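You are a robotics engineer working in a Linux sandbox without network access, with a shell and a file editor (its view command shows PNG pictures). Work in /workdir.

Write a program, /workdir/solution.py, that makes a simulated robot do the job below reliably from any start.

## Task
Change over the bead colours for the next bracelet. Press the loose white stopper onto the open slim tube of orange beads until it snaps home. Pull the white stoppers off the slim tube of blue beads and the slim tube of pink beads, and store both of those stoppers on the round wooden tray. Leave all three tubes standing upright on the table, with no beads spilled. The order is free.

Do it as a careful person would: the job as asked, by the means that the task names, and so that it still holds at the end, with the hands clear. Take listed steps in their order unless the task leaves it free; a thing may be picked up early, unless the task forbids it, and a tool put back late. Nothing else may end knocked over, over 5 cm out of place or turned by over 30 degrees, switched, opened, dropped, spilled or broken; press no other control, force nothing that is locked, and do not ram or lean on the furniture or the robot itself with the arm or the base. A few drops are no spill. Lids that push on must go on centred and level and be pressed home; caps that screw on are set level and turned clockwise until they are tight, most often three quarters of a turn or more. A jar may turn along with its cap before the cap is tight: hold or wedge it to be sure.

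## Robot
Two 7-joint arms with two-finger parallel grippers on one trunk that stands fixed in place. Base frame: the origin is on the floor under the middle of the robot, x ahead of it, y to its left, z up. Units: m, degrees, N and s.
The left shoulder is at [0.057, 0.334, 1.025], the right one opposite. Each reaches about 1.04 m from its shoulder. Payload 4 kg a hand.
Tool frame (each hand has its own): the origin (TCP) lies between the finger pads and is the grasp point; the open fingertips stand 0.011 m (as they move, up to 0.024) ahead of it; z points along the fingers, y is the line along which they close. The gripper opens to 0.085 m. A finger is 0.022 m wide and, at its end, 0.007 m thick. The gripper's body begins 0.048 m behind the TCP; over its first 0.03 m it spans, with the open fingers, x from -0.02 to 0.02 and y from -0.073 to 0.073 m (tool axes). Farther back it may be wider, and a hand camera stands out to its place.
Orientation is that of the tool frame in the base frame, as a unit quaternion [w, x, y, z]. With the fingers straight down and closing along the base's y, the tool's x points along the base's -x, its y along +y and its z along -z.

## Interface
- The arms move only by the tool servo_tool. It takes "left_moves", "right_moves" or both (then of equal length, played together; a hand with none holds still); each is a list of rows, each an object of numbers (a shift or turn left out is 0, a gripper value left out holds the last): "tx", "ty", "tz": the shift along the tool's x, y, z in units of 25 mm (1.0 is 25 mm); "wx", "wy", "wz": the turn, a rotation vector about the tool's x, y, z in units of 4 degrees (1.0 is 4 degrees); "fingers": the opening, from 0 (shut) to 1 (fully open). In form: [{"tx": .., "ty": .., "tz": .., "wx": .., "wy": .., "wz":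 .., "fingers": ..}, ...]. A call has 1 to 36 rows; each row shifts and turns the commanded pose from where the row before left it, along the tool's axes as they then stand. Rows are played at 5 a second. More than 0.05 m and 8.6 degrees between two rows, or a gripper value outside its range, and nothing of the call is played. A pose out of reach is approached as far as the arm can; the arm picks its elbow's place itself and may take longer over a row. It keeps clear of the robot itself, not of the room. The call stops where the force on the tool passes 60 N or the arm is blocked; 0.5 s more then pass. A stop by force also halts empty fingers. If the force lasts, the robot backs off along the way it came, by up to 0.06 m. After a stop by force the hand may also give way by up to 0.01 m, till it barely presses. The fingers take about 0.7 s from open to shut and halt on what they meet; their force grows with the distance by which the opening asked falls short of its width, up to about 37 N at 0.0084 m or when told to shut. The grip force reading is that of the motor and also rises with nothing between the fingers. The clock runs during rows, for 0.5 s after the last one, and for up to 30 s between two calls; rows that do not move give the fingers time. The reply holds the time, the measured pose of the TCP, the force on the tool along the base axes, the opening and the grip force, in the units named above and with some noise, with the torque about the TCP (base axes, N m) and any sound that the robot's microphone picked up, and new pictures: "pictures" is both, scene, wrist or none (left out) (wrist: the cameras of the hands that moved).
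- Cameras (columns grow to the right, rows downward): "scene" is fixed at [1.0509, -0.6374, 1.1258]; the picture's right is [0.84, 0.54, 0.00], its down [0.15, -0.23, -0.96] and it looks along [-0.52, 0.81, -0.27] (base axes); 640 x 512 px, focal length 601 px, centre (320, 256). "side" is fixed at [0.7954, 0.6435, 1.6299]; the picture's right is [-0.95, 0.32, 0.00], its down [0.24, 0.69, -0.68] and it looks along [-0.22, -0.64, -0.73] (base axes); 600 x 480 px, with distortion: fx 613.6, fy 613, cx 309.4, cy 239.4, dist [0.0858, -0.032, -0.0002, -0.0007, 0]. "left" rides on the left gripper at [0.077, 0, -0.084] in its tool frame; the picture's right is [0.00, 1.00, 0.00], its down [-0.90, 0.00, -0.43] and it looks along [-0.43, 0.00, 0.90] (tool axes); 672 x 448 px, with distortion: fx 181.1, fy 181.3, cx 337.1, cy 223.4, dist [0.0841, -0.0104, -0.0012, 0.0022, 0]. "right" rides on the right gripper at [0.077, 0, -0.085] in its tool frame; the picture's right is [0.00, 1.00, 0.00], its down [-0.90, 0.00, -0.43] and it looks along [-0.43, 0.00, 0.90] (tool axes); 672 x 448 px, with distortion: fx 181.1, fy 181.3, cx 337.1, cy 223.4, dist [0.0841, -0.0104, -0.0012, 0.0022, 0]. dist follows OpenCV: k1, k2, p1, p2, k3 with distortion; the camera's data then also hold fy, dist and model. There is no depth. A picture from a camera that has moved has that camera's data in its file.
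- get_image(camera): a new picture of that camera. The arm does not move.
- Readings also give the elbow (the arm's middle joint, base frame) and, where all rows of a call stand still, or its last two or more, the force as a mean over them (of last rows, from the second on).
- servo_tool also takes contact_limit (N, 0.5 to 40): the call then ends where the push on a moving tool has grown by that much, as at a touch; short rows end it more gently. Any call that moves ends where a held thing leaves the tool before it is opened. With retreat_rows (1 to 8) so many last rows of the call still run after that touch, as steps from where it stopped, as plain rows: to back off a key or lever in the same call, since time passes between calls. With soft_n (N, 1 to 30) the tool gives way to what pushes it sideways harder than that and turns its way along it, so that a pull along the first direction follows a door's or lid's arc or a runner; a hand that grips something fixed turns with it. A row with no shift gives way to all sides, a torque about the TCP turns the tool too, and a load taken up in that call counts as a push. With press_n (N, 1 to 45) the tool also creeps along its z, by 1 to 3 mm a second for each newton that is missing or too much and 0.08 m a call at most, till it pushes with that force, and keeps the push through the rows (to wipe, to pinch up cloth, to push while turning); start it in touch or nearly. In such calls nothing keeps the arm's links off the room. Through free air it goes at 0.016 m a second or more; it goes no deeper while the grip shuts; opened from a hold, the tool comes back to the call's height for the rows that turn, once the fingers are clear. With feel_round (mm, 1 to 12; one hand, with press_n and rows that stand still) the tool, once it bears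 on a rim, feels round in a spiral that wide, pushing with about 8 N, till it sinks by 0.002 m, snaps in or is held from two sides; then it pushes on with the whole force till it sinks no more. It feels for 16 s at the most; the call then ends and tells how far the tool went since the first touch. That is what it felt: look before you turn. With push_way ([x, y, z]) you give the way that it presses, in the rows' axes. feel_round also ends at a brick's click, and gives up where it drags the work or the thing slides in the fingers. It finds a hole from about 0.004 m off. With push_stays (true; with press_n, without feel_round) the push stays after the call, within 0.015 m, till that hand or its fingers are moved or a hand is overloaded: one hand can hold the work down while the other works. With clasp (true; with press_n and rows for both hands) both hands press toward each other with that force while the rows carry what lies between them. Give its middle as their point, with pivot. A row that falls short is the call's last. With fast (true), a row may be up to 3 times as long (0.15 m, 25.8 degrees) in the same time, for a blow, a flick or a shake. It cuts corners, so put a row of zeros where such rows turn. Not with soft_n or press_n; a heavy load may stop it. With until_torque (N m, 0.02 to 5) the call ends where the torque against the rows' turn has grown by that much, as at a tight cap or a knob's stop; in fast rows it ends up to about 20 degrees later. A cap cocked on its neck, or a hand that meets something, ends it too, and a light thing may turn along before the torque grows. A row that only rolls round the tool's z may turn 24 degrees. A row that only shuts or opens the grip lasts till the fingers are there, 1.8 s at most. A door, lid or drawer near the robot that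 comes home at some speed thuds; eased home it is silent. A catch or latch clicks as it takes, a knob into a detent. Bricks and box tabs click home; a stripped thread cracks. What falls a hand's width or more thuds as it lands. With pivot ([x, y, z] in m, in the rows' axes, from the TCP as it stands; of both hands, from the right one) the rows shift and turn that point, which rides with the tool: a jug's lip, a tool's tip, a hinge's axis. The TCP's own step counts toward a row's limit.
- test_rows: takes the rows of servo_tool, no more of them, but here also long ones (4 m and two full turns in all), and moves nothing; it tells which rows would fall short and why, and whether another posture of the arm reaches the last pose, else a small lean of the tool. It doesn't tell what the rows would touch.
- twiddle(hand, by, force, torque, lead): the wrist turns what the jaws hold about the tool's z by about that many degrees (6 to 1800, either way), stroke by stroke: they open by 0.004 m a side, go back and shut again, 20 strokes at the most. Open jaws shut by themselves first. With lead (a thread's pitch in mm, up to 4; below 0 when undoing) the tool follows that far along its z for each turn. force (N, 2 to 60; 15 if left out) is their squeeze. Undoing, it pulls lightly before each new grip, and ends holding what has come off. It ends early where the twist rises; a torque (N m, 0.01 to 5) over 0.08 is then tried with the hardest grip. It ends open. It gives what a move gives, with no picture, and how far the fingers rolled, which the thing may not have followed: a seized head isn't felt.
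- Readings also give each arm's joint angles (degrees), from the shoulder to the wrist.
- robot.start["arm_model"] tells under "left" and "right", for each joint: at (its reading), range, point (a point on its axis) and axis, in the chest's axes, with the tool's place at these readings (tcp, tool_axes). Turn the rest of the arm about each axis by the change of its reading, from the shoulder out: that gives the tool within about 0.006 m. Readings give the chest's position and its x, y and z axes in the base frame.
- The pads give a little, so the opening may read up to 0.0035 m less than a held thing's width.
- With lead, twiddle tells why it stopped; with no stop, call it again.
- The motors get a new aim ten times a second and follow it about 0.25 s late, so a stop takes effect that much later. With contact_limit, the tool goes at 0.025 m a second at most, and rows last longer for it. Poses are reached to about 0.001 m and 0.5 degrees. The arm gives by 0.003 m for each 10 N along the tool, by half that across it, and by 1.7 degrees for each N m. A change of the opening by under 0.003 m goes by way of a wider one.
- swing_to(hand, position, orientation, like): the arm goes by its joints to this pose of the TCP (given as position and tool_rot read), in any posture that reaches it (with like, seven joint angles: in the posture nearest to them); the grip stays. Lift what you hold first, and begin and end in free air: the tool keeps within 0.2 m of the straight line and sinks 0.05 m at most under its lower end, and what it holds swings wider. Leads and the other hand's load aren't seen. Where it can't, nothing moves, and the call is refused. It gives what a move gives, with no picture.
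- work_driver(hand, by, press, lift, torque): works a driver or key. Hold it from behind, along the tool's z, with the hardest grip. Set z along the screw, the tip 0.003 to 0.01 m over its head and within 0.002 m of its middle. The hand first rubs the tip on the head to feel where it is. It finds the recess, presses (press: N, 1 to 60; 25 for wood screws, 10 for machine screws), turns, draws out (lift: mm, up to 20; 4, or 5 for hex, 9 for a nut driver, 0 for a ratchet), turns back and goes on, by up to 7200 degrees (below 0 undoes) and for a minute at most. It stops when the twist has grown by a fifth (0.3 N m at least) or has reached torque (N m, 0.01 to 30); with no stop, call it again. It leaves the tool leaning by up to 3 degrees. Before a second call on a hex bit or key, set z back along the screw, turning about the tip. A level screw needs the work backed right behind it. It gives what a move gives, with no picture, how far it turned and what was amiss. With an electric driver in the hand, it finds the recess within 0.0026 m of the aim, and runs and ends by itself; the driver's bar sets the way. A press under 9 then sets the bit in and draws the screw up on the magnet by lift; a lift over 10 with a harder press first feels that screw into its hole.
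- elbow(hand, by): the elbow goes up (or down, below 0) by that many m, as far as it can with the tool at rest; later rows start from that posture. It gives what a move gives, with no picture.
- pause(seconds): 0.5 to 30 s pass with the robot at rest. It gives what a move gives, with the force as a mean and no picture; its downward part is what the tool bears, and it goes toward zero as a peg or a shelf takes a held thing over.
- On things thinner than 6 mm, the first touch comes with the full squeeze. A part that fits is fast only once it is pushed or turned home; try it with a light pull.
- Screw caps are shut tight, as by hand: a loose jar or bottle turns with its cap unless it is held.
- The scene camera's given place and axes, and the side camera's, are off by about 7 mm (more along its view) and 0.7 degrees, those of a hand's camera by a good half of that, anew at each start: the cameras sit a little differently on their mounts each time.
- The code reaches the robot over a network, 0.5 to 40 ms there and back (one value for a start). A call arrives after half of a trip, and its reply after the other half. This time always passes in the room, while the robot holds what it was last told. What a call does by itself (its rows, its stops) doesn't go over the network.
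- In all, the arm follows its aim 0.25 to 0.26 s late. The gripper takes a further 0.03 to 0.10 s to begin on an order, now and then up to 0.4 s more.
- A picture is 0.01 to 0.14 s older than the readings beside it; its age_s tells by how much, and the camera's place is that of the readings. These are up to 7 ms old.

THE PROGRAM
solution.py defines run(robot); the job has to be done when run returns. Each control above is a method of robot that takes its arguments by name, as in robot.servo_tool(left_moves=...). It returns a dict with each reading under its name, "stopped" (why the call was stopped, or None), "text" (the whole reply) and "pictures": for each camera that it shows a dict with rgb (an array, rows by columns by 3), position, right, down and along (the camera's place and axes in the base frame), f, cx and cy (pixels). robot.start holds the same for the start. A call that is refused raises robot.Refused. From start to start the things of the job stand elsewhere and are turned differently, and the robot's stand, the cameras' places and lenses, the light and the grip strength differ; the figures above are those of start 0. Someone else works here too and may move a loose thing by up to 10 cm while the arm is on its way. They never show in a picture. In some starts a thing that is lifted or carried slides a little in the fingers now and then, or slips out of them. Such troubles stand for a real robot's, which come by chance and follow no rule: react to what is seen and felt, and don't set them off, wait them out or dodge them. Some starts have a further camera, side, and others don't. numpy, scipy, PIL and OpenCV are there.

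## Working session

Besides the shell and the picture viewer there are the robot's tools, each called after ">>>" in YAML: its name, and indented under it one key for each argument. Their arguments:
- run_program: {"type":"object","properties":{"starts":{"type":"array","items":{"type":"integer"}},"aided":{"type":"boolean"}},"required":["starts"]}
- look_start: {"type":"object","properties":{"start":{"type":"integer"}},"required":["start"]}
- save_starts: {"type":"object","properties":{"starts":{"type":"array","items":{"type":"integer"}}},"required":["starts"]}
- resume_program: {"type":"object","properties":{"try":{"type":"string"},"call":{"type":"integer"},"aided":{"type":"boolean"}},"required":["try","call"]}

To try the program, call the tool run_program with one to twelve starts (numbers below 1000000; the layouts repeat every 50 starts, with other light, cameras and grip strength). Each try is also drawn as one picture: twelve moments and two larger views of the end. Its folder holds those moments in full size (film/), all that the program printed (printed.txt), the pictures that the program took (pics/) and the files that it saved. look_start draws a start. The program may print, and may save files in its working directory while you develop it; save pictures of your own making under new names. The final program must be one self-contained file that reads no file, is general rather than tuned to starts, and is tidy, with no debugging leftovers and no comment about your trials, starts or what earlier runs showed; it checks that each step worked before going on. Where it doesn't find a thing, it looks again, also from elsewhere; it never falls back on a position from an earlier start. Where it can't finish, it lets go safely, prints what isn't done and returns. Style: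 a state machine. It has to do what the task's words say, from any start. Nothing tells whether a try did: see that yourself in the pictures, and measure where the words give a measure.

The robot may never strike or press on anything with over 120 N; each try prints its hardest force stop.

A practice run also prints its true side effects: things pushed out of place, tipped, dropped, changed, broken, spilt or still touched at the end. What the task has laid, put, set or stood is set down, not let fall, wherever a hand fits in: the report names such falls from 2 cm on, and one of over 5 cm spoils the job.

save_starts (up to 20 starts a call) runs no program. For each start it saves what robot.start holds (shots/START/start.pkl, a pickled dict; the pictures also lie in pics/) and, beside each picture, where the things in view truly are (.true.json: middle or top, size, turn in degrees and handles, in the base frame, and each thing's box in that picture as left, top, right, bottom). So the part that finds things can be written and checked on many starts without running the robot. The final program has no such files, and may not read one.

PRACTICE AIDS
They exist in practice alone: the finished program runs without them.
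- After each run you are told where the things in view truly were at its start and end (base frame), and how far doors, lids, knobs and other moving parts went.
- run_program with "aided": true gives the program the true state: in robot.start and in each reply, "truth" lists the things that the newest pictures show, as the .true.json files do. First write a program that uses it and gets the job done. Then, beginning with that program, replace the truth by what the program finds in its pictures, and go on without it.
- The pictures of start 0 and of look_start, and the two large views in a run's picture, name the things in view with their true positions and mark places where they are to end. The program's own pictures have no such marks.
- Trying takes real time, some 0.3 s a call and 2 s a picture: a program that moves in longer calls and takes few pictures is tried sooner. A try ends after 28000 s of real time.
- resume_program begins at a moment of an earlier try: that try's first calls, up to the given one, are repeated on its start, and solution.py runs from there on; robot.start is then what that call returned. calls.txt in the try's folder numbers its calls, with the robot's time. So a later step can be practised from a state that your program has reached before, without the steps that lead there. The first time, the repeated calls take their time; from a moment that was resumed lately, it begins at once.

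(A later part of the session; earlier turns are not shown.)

```bash
cd /workdir/dev; cat p3_rig.py v1_view.py v2_tubes.py
```

```text
# ------------------------------------------------------------------ driving the arms

class Setback(Exception):
    """A step did not go as planned."""


def mirrored(*pose):
    """A pose for the left hand, and its mirror image for the right."""
    return {hand: np.array(pose) * [1, SIDE[hand], 1, SIDE[hand], 1] for hand in HANDS}


OUTLOOKS = [mirrored(0.47, 0.24, 0.97, -42.0, 48.0), mirrored(0.56, 0.32, 0.99, -20.0, 45.0),
            mirrored(0.52, 0.40, 0.98, -62.0, 48.0), mirrored(0.68, 0.17, 0.98, -35.0, 40.0)]
ASIDE = mirrored(0.46, 0.45, 0.99, -30.0, 42.0)
POSTURE = [-30.0, 35.0, -40.0, 110.0, 0.0, 0.0, 0.0]  # joint angles with the elbow up and the wrist unwound
POSTURE_ROLL = 35.0                                   # the last joint's angle in that posture at the first outlook
FAST, STEADY, SLOW, GENTLE, CREEP = 0.040, 0.022, 0.008, 0.004, 0.0015  # strides of one row
ROW_KEYS = ("tx", "ty", "tz", "wx", "wy", "wz")
MOST_ROWS = 36


class Rig:
    """The two arms, with the pose that each was last told to take."""

    def __init__(self, robot):
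        self.robot = robot
        self.reading = dict(robot.start)
        self.sounds = ""
        self.aim, self.pose = {}, {}
        self.edge = 0.0  # x of the table's near edge, once it is known
        for hand in HANDS:
            self.adopt(hand)

    def note(self, reply):
        """Keep a call's readings and what was heard; the reason is returned if it was cut short."""
        self.reading.update(reply)
        self.sounds += " ".join(line for line in reply["text"].splitlines() if line.startswith("heard"))
        return reply["stopped"]

    def measured(self, hand):
        w, x, y, z = self.reading[f"{hand}_tool_rot"]
        return np.array(self.reading[f"{hand}_position"]), Rotation.from_quat([x, y, z, w]).as_matrix()

    def width(self, hand):
        return self.reading[f"{hand}_width"]

    def loaded(self, hand):
        return self.width(hand) < 0.023

    def kept_over_table(self, hand, pose):
        """A pose, moved forward if need be so that what the hand holds is well over the table."""
        return shifted(pose, [max(self.edge + 0.1 - pose[0], 0.0) * self.loaded(hand), 0.0, 0.0])

    def adopt(self, hand):
        """Go on from where the hand really is."""
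        position, turn = self.aim[hand] = self.measured(hand)
        heading = math.degrees(math.atan2(turn[0, 1], -turn[1, 1]))
        lean = math.degrees(math.atan2(turn[2, 0], -turn[2, 2]))
        self.pose[hand] = np.array([*position, heading, lean])

    def settle(self, hand, pose):
        self.pose[hand], self.aim[hand] = pose, (pose[:3], axes(pose))

    def rows(self, hand, poses):
        position, turn = self.aim[hand]
        rows = []
        for pose in poses:
            shift = turn.T @ (pose[:3] - position) / 0.025
            spin = np.degrees(Rotation.from_matrix(turn.T @ axes(pose)).as_rotvec()) / 4
            rows.append(dict(zip(ROW_KEYS, map(float, [*shift, *spin]))))
            position, turn = pose[:3], axes(pose)
        return rows

    def play(self, paths, openings=None, **options):
        """Play the hands' poses together; the reason is returned if that was cut short."""
        total = max(map(len, paths.values()))
        for first in range(0, total, MOST_ROWS):
            parts = {hand: padded(poses, 0, total)[first:first + MOST_ROWS] for hand, poses in paths.items()}
            moves = {f"{hand}_moves": self.rows(hand, part) for hand, part in parts.items()}
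            for hand, opening in (openings or {}).items():
                moves[f"{hand}_moves"][0]["fingers"] = opening / FULL_OPENING
            stopped = self.note(self.robot.servo_tool(**moves, **options))
            for hand, part in parts.items():
                self.settle(hand, part[-1])
                if stopped or "press_n" in options:
                    self.adopt(hand)
            if stopped:
                return stopped
        return None

    def follow(self, paths, openings=None):
        """Play the hands' poses and make sure that they got there."""
        for tolerance in (0.003, 0.003, 0.008):
            stopped = self.play(paths, openings)
            if stopped:
                raise Setback(stopped)
            goals = {hand: poses[-1] for hand, poses in paths.items()
                     if np.linalg.norm(self.measured(hand)[0] - poses[-1, :3]) > tolerance}
            if not goals:
                return
            for hand in goals:
                self.adopt(hand)
            paths, openings = {hand: steps([self.pose[hand], goal], SLOW) for hand, goal in goals.items()}, None
        raise Setback("an arm fell short")

    def move(self, ways, stride):
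        """Take each hand through its poses in straight lines."""
        self.follow({hand: steps([self.pose[hand], *way], stride) for hand, way in ways.items()})

    def feel_toward(self, hand, pose, stride, limit):
        """Go to a pose, but stop at a touch; the reason is returned if it stopped."""
        return self.play({hand: steps([self.pose[hand], pose], stride)}, contact_limit=limit)

    def push_down(self, hand, force, **options):
        pose = self.pose[hand]
        self.play({hand: np.array([pose] * 6)}, press_n=force, push_way=(axes(pose).T @ -UP).tolist(), **options)

    def grip(self, hand, *openings):
        """Set the fingers to one opening after another; the last width is returned."""
        rows = [{"fingers": opening / FULL_OPENING} for opening in openings]
        if self.note(self.robot.servo_tool(**{f"{hand}_moves": rows})):
            self.adopt(hand)
        return self.width(hand)

    def swing(self, hand, pose):
        """Bring an arm to a pose by its joints, into the working posture if it can."""
        x, y, z, w = map(float, Rotation.from_matrix(axes(pose)).as_quat())
        goal = {"hand": hand, "position": pose[:3].tolist(), "orientation": [w, x, y, z]}
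        for posture in ({"like": POSTURE}, {}):
            try:
                stopped = self.note(self.robot.swing_to(**goal, **posture))
            except self.robot.Refused:
                continue
            if not stopped:
                self.settle(hand, pose)
                return
            self.adopt(hand)

    def routes(self, goals):
        """Paths for both hands to their goals that keep the arms apart: direct ones first, then by way of the sides."""
        stride = STEADY if any(map(self.loaded, HANDS)) else FAST
        ends = {hand: np.array([self.pose[hand], goals[hand]]) for hand in HANDS}
        vias = {hand: self.kept_over_table(hand, (OUTLOOKS[0] if self.loaded(hand) else ASIDE)[hand]) for hand in HANDS}
        needed = min(0.025, gap_between_arms(ends) - 0.005)
        for detour in ([], [HOLDER], [UPPER], HANDS):
            paths = {hand: bowed_steps(hand, [start, *[vias[hand]] * (hand in detour), goal], stride)
                     for hand, (start, goal) in ends.items()}
            if min(spare_reach(hand, paths[hand]).min() for hand in HANDS) < -0.01:
                continue
            for wait, late in itertools.product((0, 4, 8, 16, 32), HANDS):
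                total = max(len(paths[late]) + wait, len(paths[OTHER[late]]))
                timed = {hand: padded(np.vstack([self.pose[hand], paths[hand]]), wait * (hand == late), total + 1)[1:]
                         for hand in HANDS}
                if gap_between_arms(timed) > needed:
                    yield timed
                    break

    def out_of_reach(self, paths, ways):
        """The hands that could not take their paths and go through their ways and back with some roll to spare."""
        moves, longest = {}, 2 * max(map(len, ways.values())) - 1
        for hand, way in ways.items():
            kept = np.linspace(0, len(paths[hand]) - 1, 14).round().astype(int)
            poses = np.vstack([paths[hand][kept], padded(np.vstack([way, way[-2::-1]]), 0, longest)])
            moves[f"{hand}_moves"] = self.rows(hand, poses) + [{"wz": 3.0}, {"wz": -6.0}]
        text = self.robot.test_rows(**moves)["text"]
        return [hand for hand in HANDS if f"{hand} hand would fall short" in text]

    def freshen(self, hand):
        """At the first outlook, swing an empty hand whose wrist has wound up back into the working posture."""
        if abs(self.reading[f"{hand}_joint angles"][-1] - POSTURE_ROLL) > 60 and not self.loaded(hand):
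            self.swing(hand, self.pose[hand])

    def unwind(self, hand):
        """Take an arm back to the first outlook, clear of the other, for a fresh beginning."""
        goals = {hand: self.kept_over_table(hand, OUTLOOKS[0][hand]), OTHER[hand]: ASIDE[OTHER[hand]]}
        paths = next(self.routes(goals), None)
        if paths is not None and not self.play(paths):
            self.freshen(hand)

    def go_over(self, ways, openings=None):
        """Bring hands to the tops of their ways and an idle one aside; those that can't do theirs are returned."""
        ways, short = {hand: ways.get(hand, ASIDE[hand][None]) for hand in HANDS}, list(HANDS)
        for may_unwind in (True, False):
            for paths in self.routes({hand: way[0] for hand, way in ways.items()}):
                stuck = self.out_of_reach(paths, ways)
                if not stuck:
                    self.follow(paths, openings)
                    return []
                short = min(short, stuck, key=len)
            for hand in short * may_unwind:
                self.unwind(hand)
        return short


# ------------------------------------------------------------------ pictures

def pick(image, pixels):
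    """The image's values at fractional pixels; zero outside it."""
    flat = pixels.reshape(-1, 2).astype(np.float32)
    grid = np.resize(flat, (-(-len(flat) // 1024), 1024, 2))
    values = cv2.remap(image, grid, None, cv2.INTER_LINEAR).reshape(-1, *image.shape[2:])
    return values[:len(flat)].reshape(*pixels.shape[:-1], *image.shape[2:])


def polish(cost, start, step, tolerance):
    """A nearby minimum of a cost."""
    simplex = np.vstack([start, start + np.diag(np.broadcast_to(step, len(start)))])
    return minimize(cost, start, method="Nelder-Mead",
                    options={"initial_simplex": simplex, "xatol": tolerance, "fatol": math.inf}).x


IVORY = np.array([1.0, 0.992, 0.968], np.float32)  # white plastic, against the table top


class View:
    """A picture with its camera; colours are scaled so that the table top is white, and what is overexposed ivory."""

    def __init__(self, picture, offset=(0.0, 0.0, 0.0)):
        self.turn = np.column_stack([picture["right"], picture["down"], picture["along"]])
        self.position = picture["position"] + self.turn @ offset
        self.focal = np.array([picture["f"], picture.get("fy", picture["f"])])
        self.centre = np.array([picture["cx"], picture["cy"]])
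        self.lens = np.array(picture.get("dist", [0.0] * 5), float)
        rgb = picture["rgb"].astype(np.float32)
        area = np.array(list(itertools.product(np.arange(0.55, 1.0, 0.01), np.arange(-0.5, 0.5, 0.01), [TABLE])))
        samples = pick(rgb, self.project(area))
        samples = samples[samples.min(1) > 0.45 * np.percentile(rgb.min(2), 90)]
        scaled = rgb / np.median(samples if len(samples) else rgb.reshape(-1, 3), axis=0).astype(np.float32)
        self.rgb = np.where(rgb > 250, (scaled / IVORY).max(2, keepdims=True) * IVORY, scaled)
        self.grey = self.rgb.mean(2)

    def project(self, points):
        """The pixels at which points show; those out of sight fall outside the picture."""
        local = (points - self.position) @ self.turn
        x, y = np.moveaxis(local[..., :2] / np.maximum(local[..., 2:], 1e-6), -1, 0).clip(-2.2, 2.2)
        k1, k2, p1, p2, k3 = self.lens
        r2 = np.minimum(x * x + y * y, 4.84)
        gain = 1 + r2 * (k1 + r2 * (k2 + r2 * k3))
        bent = np.stack([x * gain + 2 * p1 * x * y + p2 * (r2 + 2 * x * x),
                         y * gain + 2 * p2 * x * y + p1 * (r2 + 2 * y * y)], -1)
        return np.where(local[..., 2:] > 0.01, bent * self.focal + self.centre, -99.0)


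def camera_offset(picture, tcp, turn, opening):
    """Where a hand camera really sits, in its own axes, from how it shows the finger pads."""
    half, tip = opening / 2, fingertip(opening)
    back, inner, outer = tip - 0.0375, half + 0.0015, half + 0.0075
    edges = np.array([  # from, to, and the way from the darker to the lighter side
        [(0.011, outer, back + 0.002), (0.011, outer, tip - 0.012), (0, -1, 0)],
        [(0.011, inner, back + 0.002), (0.011, inner, tip - 0.002), (0, 1, 0)],
        [(0.011, inner + 0.001, back), (0.011, outer - 0.001, back), (0, 0, 1)],
        [(0.009, half, tip), (-0.009, half, tip), (0, -1, 0)],
        [(-0.011, half, tip - 0.002), (-0.011, half, back + 0.002), (0, -1, 0)]])
    edges = np.concatenate([edges, edges * [1, -1, 1]])
    along = np.linspace(edges[:, 0], edges[:, 1], 12)
    sides = tcp + np.array([along + 0.0006 * edges[:, 2], along - 0.0006 * edges[:, 2]]) @ turn.T
    view = View(picture)
    shade = cv2.GaussianBlur(np.log(view.grey + 0.1), (0, 0), 0.7)

    def mismatch(offsets):
        lighter, darker = pick(shade, view.project(sides[:, None] - (offsets @ view.turn.T)[:, None, None]))
        return -(lighter - darker).mean((1, 2))

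    across = np.arange(-0.009, 0.0091, 0.001)
    offsets = np.array(list(itertools.product(across, across, np.arange(-0.012, 0.0121, 0.003))))
    return polish(lambda offset: mismatch(offset[None])[0], offsets[mismatch(offsets).argmin()], 0.001, 5e-5)


class Eyes:
    """The two hand cameras; each is aligned on its own fingers in its first picture."""

    def __init__(self, rig):
        self.rig = rig
        self.offsets = {}

    def view(self, hand):
        picture = self.rig.robot.get_image(camera=hand)["pictures"][hand]
        if hand not in self.offsets:
            self.offsets[hand] = camera_offset(picture, *self.rig.measured(hand), self.rig.width(hand))
        return View(picture, self.offsets[hand])

    def views(self):
        return {hand: self.view(hand) for hand in HANDS}


# ------------------------------------------------------------------ finding the tubes

BEADS = {"orange": (0.81, 0.52, 0.37), "blue": (0.37, 0.46, 0.66), "pink": (0.74, 0.49, 0.60)}
BEADS_R = 0.007


def dye(view, colour):
    """How strongly each pixel shows a colour's hue: 0 for grey or another hue, 1 for that colour."""
    tint = np.array(colour, np.float32) - np.mean(colour, dtype=np.float32)
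    along = view.rgb @ tint / (tint @ tint)
    aside = view.rgb @ np.cross(tint, np.ones(3, np.float32)) / (tint @ tint * 3 ** 0.5)
    return np.clip(along - 2.5 * np.maximum(np.abs(aside) - 0.1, 0), 0, 1.2).astype(np.float32)


def column_contrast(view, image, xy, gap):
    """The step in an image across the left, right, foot and top of a bead column at each place."""
    outline = np.array([  # bearing from the side that faces the camera, height
        [(90, height) for height in (0.004, 0.010, 0.016, 0.022, 0.028)],
        [(-90, height) for height in (0.004, 0.010, 0.016, 0.022, 0.028)],
        [(bearing, 0.0037) for bearing in (-50, -25, 0, 25, 50)],
        [(bearing, 0.033) for bearing in (140, 160, 180, 200, 220)]])
    to_camera = view.position[:2] - xy
    outward = unit(np.degrees(np.arctan2(to_camera[:, 1], to_camera[:, 0]))[:, None, None] + outline[..., 0])
    edge = at_height(xy, TABLE)[:, None, None] + outline[..., 1:] * UP + BEADS_R * outward
    across = gap * (outward + np.array([0, 0, -1, 2.5])[:, None, None] * UP)
    return (pick(image, view.project(edge - across)) - pick(image, view.project(edge + across))).mean(-1)


def find_tube(views, colour, centre, reach, barred=()):
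    """The place within reach that looks most like a tube of that colour, and its score in each view."""
    images = [dye(view, BEADS[colour]) for view in views]
    places = grid_round(centre, reach, 0.0025)
    tinted = np.max([pick(image, view.project(at_height(places, TABLE + 0.015)))
                     for view, image in zip(views, images)], 0) > 0.3
    for place in barred:
        tinted &= np.linalg.norm(places - place, axis=1) > 0.03
    places = places[tinted]
    if not len(places):
        return None, np.zeros(len(views))

    def scores(xy):
        contrast = np.array([column_contrast(view, image, xy, 0.0035) for view, image in zip(views, images)])
        return np.maximum(contrast.min(-1) + contrast.mean(-1), 0) / 2

    best = places[scores(places).sum(0).argmax()]
    score = scores(best[None])[:, 0]
    clear = [(view, image) for view, image, value in zip(views, images, score) if value >= 0.6 * score.max()]

    def blur(xy):
        return -sum(column_contrast(view, image, xy[None], 0.0014)[0, :3].sum() for view, image in clear)

    return polish(blur, best, 0.001, 1e-4), score
```

```bash
cd /workdir/dev; cat v3_stopper.py v4_tray.py d_tail.py brief.py show.py logs.py env.py sub.py mk.sh
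```

```text
# ------------------------------------------------------------------ finding a stopper

RESTS = [(0.0, 0.0), (180.0, 0.0), *itertools.product((47.5, 94.0), np.arange(0.0, 360.0, 15.0))]
CELL, WINDOW = 0.0007, 24  # a patch round a stopper: its cells' size, and their number from middle to edge


def rest_height(tilt):
    """How high the middle of the head is when a stopper rests at a tilt."""
    cos, sin = math.cos(math.radians(tilt)), math.sin(math.radians(tilt))
    return max((HEAD_H / 2 + PLUG_H) * cos + PLUG_R * sin, HEAD_H / 2 * abs(cos) + HEAD_R * sin)


def facing(view, points):
    """Unit vectors across, up and along the lines of sight to points."""
    along = points - view.position
    along /= np.linalg.norm(along, axis=-1, keepdims=True)
    across = np.cross(along, UP + 1e-3)
    across /= np.linalg.norm(across, axis=-1, keepdims=True)
    return across, np.cross(across, along), along


def round_about(view, image, points, radius, count=8):
    """An image's values on a circle round each point, as the camera faces it."""
    across, upward, _ = facing(view, points)
    circle = radius * unit(np.linspace(0, 360, count, endpoint=False))[:, :2]
    return pick(image, view.project(points[:, None] + circle @ np.stack([across, upward], 1)))


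def pale(view):
    """Where a picture shows something as light and colourless as the table or a stopper."""
    return ((view.grey > 0.5) & (np.ptp(view.rgb, axis=2) < 0.1)).astype(np.float32)


def warm_spots(view, points, tubes):
    """How much warmer and lighter than the table round it each point is, as white plastic is; NaN if hidden."""
    warmth = view.rgb[..., 0] - view.rgb[..., 2] + 0.08 * view.grey
    plain = cv2.erode(pale(view), np.ones((3, 3)))
    around = round_about(view, np.dstack([warmth * plain, plain]), points, 0.018, 12).mean(1)
    within = round_about(view, np.dstack([warmth, plain, view.grey]), points, 0.004, 4)
    spots = within[..., 0].mean(1) - around[:, 0] / (around[:, 1] + 1e-6)
    spots *= (within[..., 1].min(1) > 0.9) * np.clip(2 * around[:, 1] - 0.5, 0, 1)
    hidden = within[..., 2].min(1) < 0.45
    for xy in tubes:
        for top in at_height(xy, TABLE) + np.linspace(0.01, 0.085, 6)[:, None] * UP:
            hidden |= rod_distance(top[None], view.position[None], points)[:, 0] < 0.017
    return np.where(hidden, np.nan, spots)


def stopper_sightings(views, scene):
    """The few places on the table that stand out most like a stopper, with their strengths."""
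    places = grid_round(np.array([scene.edge + 0.15, 0.0]), 0.54, 0.003)
    places = places[places[:, 0] > scene.edge]
    spots = np.array([warm_spots(view, at_height(places, TABLE + 0.009), scene.tubes.values()) for view in views])
    seen = np.isfinite(spots)
    weakest = np.where(seen, spots, 1).min(0)
    strength = (weakest + np.nansum(spots, 0) / len(views)) / 2 * seen.any(0)
    sightings = []
    while strength.max() > 0.012 and len(sightings) < 6:
        best = strength.argmax()
        sightings.append((places[best], strength[best]))
        strength[np.linalg.norm(places - places[best], axis=1) < 0.025] = 0
    return sightings


def cast(origins, ray, axis, radius, low, high):
    """Where parallel rays enter a cylinder (infinity if they miss it), and its normals there."""
    height, rise = origins @ axis, ray @ axis + 1e-9
    radial, sweep = origins - height[..., None] * axis, ray - rise * axis
    middle = -(radial @ sweep) / (sweep @ sweep + 1e-12)
    inside = radius ** 2 - ((radial + middle[..., None] * sweep) ** 2).sum(-1)
    half = np.sqrt(np.maximum(inside, 0) / (sweep @ sweep + 1e-12))
    first, last = np.sort([(low - height) / rise, (high - height) / rise], axis=0)
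    entry = np.maximum(middle - half, first)
    normal = np.where((first > middle - half)[..., None], -np.sign(rise) * axis,
                      (radial + entry[..., None] * sweep) / radius)
    return np.where((inside > 0) & (entry < np.minimum(middle + half, last)), entry, np.inf), normal


def without_shading(patch):
    return patch - cv2.GaussianBlur(patch, (0, 0), 0.003 / CELL, borderType=cv2.BORDER_REPLICATE)


def stopper_layers(frame, tilt, bearing, blur):
    """Patches that add up to a stopper's look under any light, when its top leans by tilt toward a bearing."""
    across, upward, ray = frame
    line = np.arange(-2 * WINDOW - 0.5, 2 * WINDOW + 1) * CELL / 2
    origins = line[:, None, None] * upward + line[:, None] * across
    axis = UP * math.cos(math.radians(tilt)) + unit(np.float64(bearing)) * math.sin(math.radians(tilt))
    head, head_normal = cast(origins, ray, axis, HEAD_R, -HEAD_H / 2, HEAD_H / 2)
    plug, plug_normal = cast(origins, ray, axis, PLUG_R, -HEAD_H / 2 - PLUG_H, 0.0)
    body = np.isfinite(np.minimum(head, plug))
    points = origins + np.where(body, np.minimum(head, plug), 0)[..., None] * ray
    normal = np.where((head < plug)[..., None], head_normal, plug_normal)
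    height = points @ axis
    nook = np.hypot(np.linalg.norm(points - height[..., None] * axis, axis=-1) - PLUG_R, height + HEAD_H / 2)
    flat = origins @ np.column_stack([across, upward]) / HEAD_R
    lit = np.dstack([body, normal, np.exp(-(nook / 0.002) ** 2), flat])
    shadow = np.exp(-(flat ** 2).sum(-1, keepdims=True) / 2.5) * np.dstack([~body, flat])
    layers = np.dstack([lit * body[..., None], shadow * ~body[..., None]]).astype(np.float32)
    layers = layers.reshape(2 * WINDOW + 1, 2, 2 * WINDOW + 1, 2, -1).mean((1, 3))
    return without_shading(cv2.GaussianBlur(layers, (0, 0), blur / CELL))


def match_stopper(view, xy, reach, rests=RESTS):
    """For each way of resting: how well it explains the picture within reach of a place, and where."""
    centre = np.append(xy, TABLE + 0.008)
    frame = across, upward, _ = facing(view, centre)
    slack = round(reach / CELL)
    line = np.arange(-WINDOW - slack, WINDOW + slack + 1) * CELL
    pixels = view.project(centre + line[:, None, None] * upward + line[:, None] * across)
    pixel = CELL * len(line) / math.sqrt(1 + abs(np.linalg.det(pixels[[-1, 0], [0, -1]] - pixels[0, 0])))
    patch = pick(view.rgb, pixels)
    foreign = (patch.max(2) < 0.42) | (np.ptp(patch, axis=2) > 0.17)
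    foreign = ndimage.binary_dilation(foreign, iterations=min(math.ceil(1.5 * pixel / CELL), WINDOW))
    if foreign.mean() > 0.7:
        return np.zeros(len(rests)), np.tile(xy, (len(rests), 1))
    nearest = ndimage.distance_transform_edt(foreign, return_distances=False, return_indices=True)
    disc = np.hypot(*np.mgrid[-WINDOW:WINDOW + 1, -WINDOW:WINDOW + 1]) <= WINDOW - 2
    windows = sliding_window_view(without_shading(patch.mean(2)[tuple(nearest)]), disc.shape)[..., disc]
    energy = disc.sum() * (windows.var(-1) + 0.005 ** 2)
    fits, places = [], []
    for tilt, bearing in rests:
        layers = stopper_layers(frame, tilt, bearing, 0.7 * pixel)[disc]
        layers -= layers.mean(0)
        gram = layers.T @ layers + 0.05 * np.eye(layers.shape[1], dtype=np.float32)
        explained = ((windows @ (layers @ np.linalg.inv(np.linalg.cholesky(gram)).T)) ** 2).sum(-1) / energy
        peak = np.array(np.unravel_index(explained.argmax(), explained.shape))
        sight = centre + CELL * (peak - slack) @ [upward, across] - view.position
        places.append((view.position + sight * (TABLE + rest_height(tilt) - view.position[2]) / sight[2])[:2])
        fits.append(-math.log(1 - explained.max()))
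    return np.array(fits), np.array(places)


def likeliest_rest(evidence):
    """The tilt and bearing that the summed matches speak for."""
    tilts, bearings = np.array(RESTS).T
    tilt = float(tilts[evidence.argmax()])
    x, y, _ = (np.exp(4 * (evidence - evidence.max())) * (tilts == tilt)) @ unit(bearings)
    return tilt, math.degrees(math.atan2(y, x))


# ------------------------------------------------------------------ finding the tray and what else is about

def brown(view):
    """Where a picture shows the tray's dark, reddish wood."""
    red, green, blue = np.moveaxis(view.rgb, 2, 0)
    return ((red < 0.68) & (red - green > 0.07) & (np.abs(green - blue) < 0.75 * (red - green))).astype(np.float32)


def find_tray(views, centre, reach):
    """The place within reach that looks most like the tray's middle, and its best score (1 at most)."""
    woods = [brown(view) for view in views]
    radii = TRAY_R + np.array([-0.012, -0.007, -0.002, 0.002, 0.007, 0.012])
    circles = radii[:, None, None] * unit(np.linspace(0, 360, 24, endpoint=False))
    for step in (0.01, 0.0015):
        places = grid_round(centre, reach, step)
        points = at_height(places, TABLE + 0.009)[:, None, None] + circles
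        scores = np.array([pick(wood, view.project(points)).mean(-1) @ np.sign(TRAY_R - radii) / 3
                           for view, wood in zip(views, woods)])
        best = (scores ** 3).sum(0).argmax()
        centre, reach = places[best], 0.02
    return centre, scores[:, best].max()


def whiteness(view, xy, height, radius):
    """The share of a ball of that radius over each place that shows as white."""
    white = ((view.grey > 0.7) & (np.ptp(view.rgb, axis=2) < 0.13)).astype(np.float32)
    points = at_height(xy, TABLE + height)
    outer, inner = round_about(view, white, points, radius, 12), round_about(view, white, points, radius / 2)
    return (outer.mean(1) + inner.mean(1)) / 2


def find_vase(views, tray):
    """Where the white vase stands in the tray, or None."""
    places = grid_round(tray, TRAY_R - 0.022, 0.002)
    shares = np.mean([whiteness(view, places, 0.022, 0.015) for view in views], 0)
    return places[shares >= shares.max() - 0.05].mean(0) if shares.max() > 0.5 else None


def tray_contents(view, tray, vase):
    """The cells of the tray's floor that are covered, and the places of the stoppers among them."""
    cells = grid_round(tray, TRAY_R - 0.009, 0.003)
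    points = at_height(cells, TABLE + 0.011)
    covered = (pick(brown(view), view.project(points)) < 0.3) & (pick(view.grey, view.project(points)) > 0.45)
    shares = whiteness(view, cells, 0.012, 0.006)
    for height in np.linspace(0.02, 0.07, 4) if vase is not None else ():
        shares *= rod_distance(at_height(vase, TABLE + height)[None], view.position[None], points)[:, 0] > 0.021
    stoppers = []
    while shares.max() > 0.85:
        patch = np.linalg.norm(cells - cells[shares.argmax()], axis=1) < 0.014
        stoppers.append(cells[patch & (shares > 0.85)].mean(0))
        shares[np.linalg.norm(cells - stoppers[-1], axis=1) < 0.014] = 0
    return cells[covered], stoppers


def table_map(views, known):
    """A tree of the cells that are not bare table, leaving out those round known places; and the near edge's x."""
    cells = np.dstack(np.meshgrid(np.arange(0.25, 1.2, 0.006), np.arange(-0.7, 0.7, 0.006), indexing="ij"))
    points = at_height(cells, TABLE + 0.003)
    bare = np.any([pick(pale(view), view.project(points)) > 0.5 for view in views], 0)
    first = np.argmax(bare[:, np.abs(cells[0, :, 1]) < 0.3].mean(1) > 0.7)
    for xy in known:
        bare |= np.linalg.norm(cells - xy, axis=-1) < 0.022
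    bare[:first] = False
    return cKDTree(cells[~bare]), cells[first, 0, 0]


def shows_stopper(view, xy):
    """Whether the top of a tube has the warm white of a stopper."""
    places = at_height(grid_round(xy, 0.005, 0.0025), MOUTH + 0.007)
    within = round_about(view, view.rgb, places, 0.004, 6)
    warmth = within[..., 0] - within[..., 2] + 0.08 * (within.mean(2) - 1)
    white = (np.ptp(within, axis=2).max(1) < 0.12) & (within.min((1, 2)) > 0.6)
    return np.any(white & (np.median(warmth, axis=1) > 0.015))


# ---- development logging (not part of the final program)
import pickle, time as _time
np.set_printoptions(precision=4, suppress=True, linewidth=160)

class Logged:
    def __init__(s, robot):
        s._r = robot; s.start = robot.start; s.Refused = robot.Refused; s.log = [('start', 'start', {}, robot.start)]; s.tag = ''; s.notes = []
    def say(s, *a):
        s.notes.append('%d %s' % (len(s.log), ' '.join(map(str, a))))
    def __getattr__(s, name):
        f = getattr(s._r, name)
        def call(**kw):
            try: rep = f(**kw)
            except s.Refused as e:
                s.say('   REFUSED', name, str(e)[:150]); raise
            s.log.append((s.tag, name, kw, rep))
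            extra = [l for l in rep['text'].split('\n') if not l.startswith(('left', 'right', 'time_s', 'chest'))] if name != 'test_rows' else rep['text']
            if name == 'test_rows':
                if 'would fall short' in extra: s.say('   test', extra[:300])
            elif name != 'get_image' and (extra or rep['stopped']): s.say('  ', rep.get('time_s'), str([e[:80] for e in extra]))
            return rep
        return call

def run(robot):
    robot = Logged(robot); job = Job(robot); trail = []
    def wrap(name):
        f = getattr(job, name)
        def g():
            old = robot.tag; outer = not old
            if outer: robot.tag = '%s %s' % (job.todo[0] if job.todo else 'end', name)
            t0 = _time.process_time()
            try:
                r = f()
            except Exception as e:
                if outer: robot.say('  !!', name, e)
                raise
            finally:
                robot.tag = old
            if outer:
                sc = job.scene; info = ''
                if name == 'survey': info = '%s tray %s vase %s edge %.3f' % ({c[0]: v for c, v in sc.tubes.items()}, sc.tray, sc.vase, sc.edge)
                if name in ('find', 'inspect') and sc.loose is not None:
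                    T = np.array([r_[0] for r_ in RESTS]); t, b = likeliest_rest(job.evidence)
                    info = '%s rest %d %d margin %.2f' % (sc.loose, t, b, job.evidence.max() - job.evidence[T != t].max())
                if name == 'choose': info = {State.INSPECT: job.grasp, State.HOLD: job.stance, State.SHIFT: getattr(job, 'move', None)}.get(r, '')
                if name in ('pick', 'pull'): info = job.grip
                if name == 'hold': info = '%s w %s' % (sc.tubes[job.colour], job.rig.width(HOLDER))
                if name not in ('withdraw',) and (name != 'choose' or info):
                    robot.say(job.rig.reading['time_s'], name, '->', r.name, str(info).replace('np.float64', '').replace('array', ''), '(cpu %.1f)' % (_time.process_time() - t0))
                if name not in ('withdraw', 'choose'): trail.append(name)
            return r
        setattr(job, name, g)
    for state in State:
        if state is not State.DONE: wrap(state.name.lower())
    try:
        if 'HOOK' in globals(): HOOK(job, robot)
        job.run()
    finally:
        print(job.rig.reading['time_s'], ' '.join(trail))
        open('notes.txt', 'w').write('\n'.join(robot.notes) + '\n')
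        pickle.dump(robot.log, open('log.pkl', 'wb'))
"""brief notes of a run with the true stopper beside each sighting"""
import sys,glob,pickle,re,numpy as np
for d in sorted(glob.glob('/workdir/runs/%s*/log.pkl'%sys.argv[1]),key=lambda d:int(d.split('/')[-2].split('start')[-1])):
    L=pickle.load(open(d,'rb')); print('==',d.split('/')[-2]); on=len(sys.argv)>2; out=[]
    for l in open(d.replace('log.pkl','notes.txt')):
        w=l.split(); i=int(w[0])
        def truth():
            for k in range(i-1,max(i-5,0),-1):
                T=[t for t in L[k][3].get('truth',[]) if t['name']=='bead tube stopper' and t['centre'][2]<.80]
                xy=np.array(re.findall(r'-?\d+\.\d*',l.split('[')[1].split(']')[0]),float)
                if T: t=min(T,key=lambda t:np.linalg.norm(xy-t['centre'][:2])); return 'T%d/%dmm'%(t['tilt'],1000*np.linalg.norm(xy-t['centre'][:2]))
            return 'T?'
        if 'HOOK' in l: out.append('\n  DROP')
        elif '!!' in l: out.append('!!%s:%s'%(w[2],' '.join(w[3:9])))
        elif 'REFUSED' in l: out.append('REFUSED')
        elif ' test ' in l: out.append('(test)')
        elif '->' in l:
            s=w[2]
            if s in('find','inspect') and '[' in l: m=re.search(r'rest (\d+) (-?\d+) margin (\S+)',l); out.append('%s%d(%s,%s m%s %s)'%(s,i,m[1],m[2],m[3],truth()))
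            elif s=='choose' and 'Grasp' in l: n=re.findall(r'-?\d+\.\d*',l.split('Grasp')[1]); out.append('[%s %d %d>%d]'%(l.split("'")[1][0],*map(float,n[:3])))
            elif s not in('choose','survey','recover','wake'): out.append(s)
    print(' '.join(out))
import sys
from logs import *
from geo import *
np.set_printoptions(precision=4,suppress=True,linewidth=200)
run=sys.argv[1]; a=int(sys.argv[2]); b=int(sys.argv[3]); hands=sys.argv[4:] or ['left']
for i,(tag,name,kw,rep) in enumerate(load(run)):
    if a<=i<=b and name not in('get_image','test_rows'):
        for h in hands:
            rows=kw.get(h+'_moves',[]); tot=np.array([[r.get(k,0) for k in ('tx','ty','tz')] for r in rows]).sum(0)*25 if rows else None
            p,R=pose(rep,h); hd=np.degrees(np.arctan2(R[0,1],-R[1,1])); ln=np.degrees(np.arctan2(R[2,0],-R[2,2]))
            print(i,tag,rep['time_s'],h[0],len(rows),None if tot is None else tot.round(1),p,round(hd,1),round(ln,1),'F',rep[h+'_force'],'w',rep[h+'_width'],rep[h+'_joint angles'],(rep['stopped'] or '')[:40])
import pickle, glob, cv2, numpy as np
def load(run):
    return pickle.load(open(glob.glob('/workdir/runs/%s*/log.pkl'%run)[0],'rb'))
def pics(run):
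    out=[]; reading={}
    for i,(tag,name,kw,rep) in enumerate(load(run)):
        if name!='test_rows': reading={**reading,**{k:v for k,v in rep.items() if k.startswith(('left_','right_','time'))}}
        if name=='get_image': out.append(dict(i=i,tag=tag,name=kw['camera'],cam=rep['pictures'][kw['camera']],truth=rep.get('truth',[]),reading=reading))
    return out
def sheet(ims,out,cols,labels=None,scale=1.0):
    h=max(i.shape[0] for i in ims); w=max(i.shape[1] for i in ims); rows=(len(ims)+cols-1)//cols
    M=np.zeros((rows*h,cols*w,3),np.uint8)
    for k,i in enumerate(ims):
        r,c=divmod(k,cols)
        if i.ndim==2: i=np.dstack([i]*3)
        M[r*h:r*h+i.shape[0],c*w:c*w+i.shape[1]]=i
        if labels: cv2.putText(M,labels[k],(c*w+3,r*h+13),0,0.45,(255,0,0),1)
    if scale!=1: M=cv2.resize(M,None,fx=scale,fy=scale,interpolation=cv2.INTER_AREA)
    cv2.imwrite(out,M[...,::-1])
from logs import *
from geo import pose as toolpose
import time, json, sys
PIX=0.0; PAD_IN=0.0015; PAD_OUT=0.0075
def use(*names):
    src=''.join(open('/workdir/dev/%s.py'%n).read() for n in names)
    return compile(src,'+'.join(names),'exec')
np.set_printoptions(precision=1,suppress=True,linewidth=200)
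def allruns(pat='*'):
    return [d.split('/')[-2] for d in sorted(glob.glob('/workdir/runs/%s/log.pkl'%pat)) if int(d.split('/')[-2][:3])>=6]
LAY=json.load(open('/workdir/dev/layouts.json'))
_cache={}
def views(run,G):
    """pictures of a run with calibrated View objects and the true tube places"""
    import os
    P=pics(run); off={}
    for p in P:
        if p['name'] in ('left','right') and p['name'] not in off:
            t,R=toolpose(p['reading'],p['name']); off[p['name']]=G['camera_offset'](p['cam'],t,R,p['reading'][p['name']+'_width'])
    lay=LAY[str(int(run.split('start')[1])%50)]; tubes={c:np.array(lay['tubes'][c[0]]) for c in G['COLOURS']}; tray=np.array(lay['tray'][:2])
    for p in P:
        p['view']=G['View'](p['cam'],off.get(p['name'],np.zeros(3)))
        for t in p['truth']:
            if t['name']=='seed bead tube':
                c=min(tubes,key=lambda c:np.linalg.norm(tubes[c]-t['centre'][:2])); tubes={**tubes,c:np.array(t['centre'][:2])}
            if t['name']=='round wooden tray': tray=np.array(t['centre'][:2])
        p['tubes']=tubes; p['tray']=tray; p['run']=run
        p['stoppers']=[(np.array(t['centre']),t['tilt']) for t in p['truth'] if t['name']=='bead tube stopper']
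    return P
def crop(view,P,half,S,img=None):
    u=view.project(np.array(P,float)); x0,y0=int(round(u[0]))-half,int(round(u[1]))-half
    img=(view.rgb*190).clip(0,255).astype(np.uint8) if img is None else img
    M=np.float32([[S,0,-(x0-.5)*S-.5],[0,S,-(y0-.5)*S-.5]])
    im=cv2.warpAffine(img,M,(2*half*S,2*half*S),flags=cv2.INTER_CUBIC)
    def mark(pts,col=(255,0,0),r=1):
        for q in view.project(np.array(pts,float)).reshape(-1,2): cv2.circle(im,tuple(int(round(v)) for v in M@[q[0],q[1],1]),r,col,-1)
    return im,mark
def sub(f,a,b):
    s=open(f).read(); assert s.count(a)==1,(f,a[:80],s.count(a)); open(f,'w').write(s.replace(a,b))
def between(f,a,b,new):
    s=open(f).read(); assert s.count(a)==1,(f,a,s.count(a)); i=s.index(a); j=s.index(b,i+1) if b else len(s); open(f,'w').write(s[:i]+new+s[j:])
cd /workdir/dev; cat p1_geometry.py p2_plan.py p3_rig.py v1_view.py v2_tubes.py v3_stopper.py v4_tray.py m1_job.py > final.py
if [ "$1" = final ]; then cp final.py ../solution.py; else cat final.py d_tail.py $1 > ../solution.py; fi
python -m pyflakes final.py 2>/dev/null; python -c "import ast;ast.parse(open('/workdir/solution.py').read())"; wc -l final.py; awk 'length>120{print FILENAME": "FNR" too long"}' final.py
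```

```bash
cd /workdir; cat runs/016_start536/notes.txt | cut -c1-260; cat runs/016_start536/printed.txt; ls runs/016_start536 runs/016_start536/pics | head -100
```

```text
3 15.4 wake -> SURVEY  (cpu 0.0)
7 16.4 survey -> CHOOSE {'b': ([0.7702, 0.2186]), 'o': ([ 0.8358, -0.214 ]), 'p': ([0.6106, 0.0416])} tray [0.834 0.034] vase [0.8058 0.0035] edge 0.478 (cpu 1.3)
11 18.7 find -> CHOOSE [ 0.622 -0.12 ] rest 0 0 margin 0.86 (cpu 3.2)
11 18.7 choose -> INSPECT Grasp(hand='left', heading=(-50.0), pick=55.0, put=55.0, z=0.7662) (cpu 0.1)
17 27.2 inspect -> PICK [ 0.6201 -0.1201] rest 0 0 margin 1.15 (cpu 0.8)
21 33.1 pick -> WITHDRAW Grip(hand='left', lean=(55.0), width=0.0198, level=True, head=([-0.0095, -0.    ,  0.0211])) (cpu 0.0)
22 34.9 choose -> HOLD Stance(hold=((70.0), 70.0), pinch=((-50.0), (55.0))) (cpu 0.0)
31 45.8 hold -> PRESS [ 0.8342 -0.2139] w 0.0174 (cpu 0.3)
34    55.5 ['the left tool went since the first touch: [0.0009, 0.0001, -0.0012]', 'heard: snap', 'stopped in row 6 (left hand): it sank and bears again, or is held from two sides']
36 58.2 press -> WITHDRAW  (cpu 0.0)
39 63.7 choose -> HOLD Stance(hold=((70.0), 66.0), pinch=((-80.0), 55.0)) (cpu 0.0)
48 74.7 hold -> PULL [0.771  0.2166] w 0.018 (cpu 0.2)
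51    80.4 ['heard: pop']
51 80.4 pull -> WITHDRAW Grip(hand='left', lean=(55.0), width=0.0202, level=True, head=([-0.0049, -0.    ,  0.019 ])) (cpu 0.0)
62    97.3 ['heard: thud', 'stopped in row 5 (left hand): the held thing left the tool; the commanded pose i']
62   !! store stopped in row 5 (left hand): the held thing left the tool; the commanded pose is now the measured one
65 100.8 recover -> SURVEY  (cpu 0.0)
69 104.7 survey -> CHOOSE {'b': ([0.7723, 0.2178]), 'o': ([ 0.8368, -0.2147]), 'p': ([0.6108, 0.0418])} tray [0.831  0.0355] vase [0.8062 0.0029] edge 0.478 (cpu 0.9)
91 126.5 find -> CHOOSE [ 0.988 -0.399] rest 47 136 margin 0.14 (cpu 11.1)
91 126.5 choose -> INSPECT Grasp(hand='right', heading=(-30.0), pick=55.0, put=55.0, z=0.762) (cpu 0.0)
95   !! inspect no stopper where one was seen
95 132.0 recover -> SURVEY  (cpu 0.0)
100 141.8 survey -> CHOOSE {'b': ([0.7731, 0.2178]), 'o': ([ 0.8368, -0.2148]), 'p': ([0.6107, 0.0417])} tray [0.8355 0.034 ] vase [0.8062 0.0033] edge 0.478 (cpu 0.9)
122 165.1 find -> CHOOSE [ 0.829 -0.039] rest 47 -40 margin 0.01 (cpu 10.8)
144 197.3 find -> CHOOSE [ 0.94  -0.432] rest 47 96 margin 0.21 (cpu 10.3)
144 197.3 choose -> INSPECT Grasp(hand='right', heading=(-40.0), pick=55.0, put=55.0, z=0.762) (cpu 0.0)
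148   !! inspect no stopper where one was seen
148 202.3 recover -> SURVEY  (cpu 0.0)
153 213.6 survey -> CHOOSE {'b': ([0.7732, 0.2179]), 'o': ([ 0.8367, -0.2148]), 'p': ([0.6112, 0.0416])} tray [0.828  0.0355] vase [0.8065 0.0035] edge 0.478 (cpu 0.9)
175 236.0 find -> CHOOSE [0.868 0.114] rest 47 -76 margin 0.09 (cpu 10.9)
199 268.4 find -> CHOOSE [0.979 0.051] rest 47 50 margin 0.09 (cpu 9.5)
199 268.4 choose -> INSPECT Grasp(hand='left', heading=(-30.0), pick=55.0, put=55.0, z=0.762) (cpu 0.0)
203   !! inspect no stopper where one was seen
203 274.0 recover -> SURVEY  (cpu 0.0)
207 278.8 survey -> CHOOSE {'b': ([0.7733, 0.2178]), 'o': ([ 0.8372, -0.2149]), 'p': ([0.6111, 0.0422])} tray [0.8325 0.034 ] vase [0.8067 0.003 ] edge 0.478 (cpu 0.8)
229 301.4 find -> CHOOSE [ 0.991 -0.378] rest 94 88 margin 0.11 (cpu 9.4)
229 301.4 choose -> INSPECT Grasp(hand='right', heading=(20.0), pick=55.0, put=55.0, z=0.762) (cpu 0.0)
233   !! inspect no stopper where one was seen
233 307.3 recover -> SURVEY  (cpu 0.0)
237 312.0 survey -> CHOOSE {'b': ([0.7726, 0.2176]), 'o': ([ 0.8364, -0.2149]), 'p': ([0.6111, 0.0421])} tray [0.8325 0.034 ] vase [0.8061 0.0031] edge 0.478 (cpu 0.9)
259 334.1 find -> CHOOSE [0.982 0.156] rest 47 -77 margin 0.25 (cpu 10.3)
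259 334.1 choose -> INSPECT Grasp(hand='left', heading=(-30.0), pick=55.0, put=55.0, z=0.762) (cpu 0.0)
263   !! inspect no stopper where one was seen
263 340.4 recover -> SURVEY  (cpu 0.0)
267 345.1 survey -> CHOOSE {'b': ([0.7731, 0.2176]), 'o': ([ 0.8364, -0.2146]), 'p': ([0.6105, 0.042 ])} tray [0.8325 0.034 ] vase [0.8056 0.0034] edge 0.478 (cpu 0.9)
291 370.2 find -> CHOOSE [1.06  0.186] rest 47 -79 margin 0.42 (cpu 10.2)
314 401.4 find -> CHOOSE [ 0.811 -0.027] rest 94 31 margin 0.09 (cpu 9.7)
336 434.4 find -> CHOOSE [ 0.496 -0.486] rest 94 159 margin 0.04 (cpu 10.6)
336 434.4 choose -> INSPECT Grasp(hand='left', heading=(-40.0), pick=55.0, put=55.0, z=0.762) (cpu 0.0)
339    442.8 ['stops so far: 1', 'stopped in row 4 (left hand): the arm was blocked (hand on the other arm); the c']
339   !! inspect stopped in row 4 (left hand): the arm was blocked (hand on the other arm); the commanded pose is now the measured one
339 442.8 recover -> SURVEY  (cpu 0.0)
341    447.9 ['stops so far: 1']
342    449.3 ['stops so far: 1']
343    453.5 ['stops so far: 1']
345 453.5 survey -> CHOOSE {'b': ([0.7722, 0.2176]), 'o': ([ 0.8363, -0.2148]), 'p': ([0.6109, 0.0417])} tray [0.831 0.034] vase [0.8055 0.0026] edge 0.478 (cpu 0.9)
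345 453.5 choose -> INSPECT Grasp(hand='left', heading=(-40.0), pick=55.0, put=55.0, z=0.762) (cpu 0.0)
347    459.2 ['stops so far: 1']
348    460.5 ['stops so far: 2', 'stopped in row 3 (right hand): the arm was blocked (hand on the other arm); the ']
348   !! inspect stopped in row 3 (right hand): the arm was blocked (hand on the other arm); the commanded pose is now the measured one
348 460.5 recover -> SURVEY  (cpu 0.0)
350    465.6 ['stops so far: 2']
351    467.7 ['stops so far: 2']
353 467.7 survey -> CHOOSE {'b': ([0.7727, 0.2173]), 'o': ([ 0.8362, -0.2147]), 'p': ([0.6106, 0.0417])} tray [0.8385 0.0355] vase [0.8077 0.0038] edge 0.478 (cpu 1.0)
353 467.7 choose -> INSPECT Grasp(hand='left', heading=(-40.0), pick=55.0, put=55.0, z=0.762) (cpu 0.0)
355    474.0 ['stops so far: 2']
356    475.3 ['stops so far: 3', 'stopped in row 4 (right hand): the arm was blocked (hand on the other arm); the ']
356   !! inspect stopped in row 4 (right hand): the arm was blocked (hand on the other arm); the commanded pose is now the measured one
356 475.3 recover -> SURVEY  (cpu 0.0)
357    REFUSED servo_tool row 1 steps farther than a row can; nothing moved
357   !! survey row 1 steps farther than a row can; nothing moved
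357 475.3 recover -> SURVEY  (cpu 0.0)
358    REFUSED servo_tool row 1 steps farther than a row can; nothing moved
358   !! survey row 1 steps farther than a row can; nothing moved
358 475.3 recover -> SURVEY  (cpu 0.0)
359    REFUSED servo_tool row 1 steps farther than a row can; nothing moved
359   !! survey row 1 steps farther than a row can; nothing moved
359 475.3 recover -> SURVEY  (cpu 0.0)
360    REFUSED servo_tool row 1 steps farther than a row can; nothing moved
360   !! survey row 1 steps farther than a row can; nothing moved
STORE: stopped in row 5 (left hand): the held thing left the tool; the commanded pose is now the measured one
INSPECT: no stopper where one was seen
INSPECT: no stopper where one was seen
INSPECT: no stopper where one was seen
INSPECT: no stopper where one was seen
INSPECT: no stopper where one was seen
INSPECT: stopped in row 4 (left hand): the arm was blocked (hand on the other arm); the commanded pose is now the measured one
INSPECT: stopped in row 3 (right hand): the arm was blocked (hand on the other arm); the commanded pose is now the measured one
INSPECT: stopped in row 4 (right hand): the arm was blocked (hand on the other arm); the commanded pose is now the measured one
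SURVEY: row 1 steps farther than a row can; nothing moved
SURVEY: row 1 steps farther than a row can; nothing moved
SURVEY: row 1 steps farther than a row can; nothing moved
SURVEY: row 1 steps farther than a row can; nothing moved
Not done: the blue tube's stopper is on the tray; the pink tube's stopper is on the tray; the orange tube is seen standing; the blue tube is seen standing; the pink tube is seen standing
475.3 wake survey find inspect pick hold press hold pull recover survey find recover survey find find recover survey find find recover survey find recover survey find recover survey find find find recover survey recover survey recover recover recover recover
runs/016_start536:
calls.txt
film
film.png
log.pkl
notes.txt
pics
printed.txt
solution.py

runs/016_start536/pics:
000_left.json
000_left.png
000_right.json
000_right.png
000_scene.json
000_scene.png
000_side.json
000_side.png
007_left.json
007_left.png
008_right.json
008_right.png
011_left.json
011_left.png
012_right.json
012_right.png
016_left.json
016_left.png
017_right.json
017_right.png
020_left.json
020_left.png
030_left.json
030_left.png
031_right.json
031_right.png
033_right.json
033_right.png
051_left.json
051_left.png
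052_right.json
052_right.png
054_right.json
054_right.png
070_left.json
070_left.png
073_left.json
073_left.png
074_right.json
074_right.png
083_left.json
083_left.png
084_right.json
084_right.png
087_left.json
087_left.png
088_right.json
088_right.png
092_left.json
092_left.png
095_left.json
095_left.png
099_left.json
099_left.png
100_right.json
100_right.png
103_left.json
103_left.png
104_right.json
104_right.png
108_left.json
108_left.png
109_right.json
109_right.png
113_left.json
113_left.png
114_right.json
114_right.png
119_left.json
119_left.png
120_right.json
120_right.png
123_left.json
123_left.png
124_right.json
124_right.png
128_left.json
128_left.png
131_left.json
131_left.png
134_left.json
134_left.png
135_right.json
135_right.png
139_left.json
139_left.png
140_right.json
140_right.png
143_left.json
```

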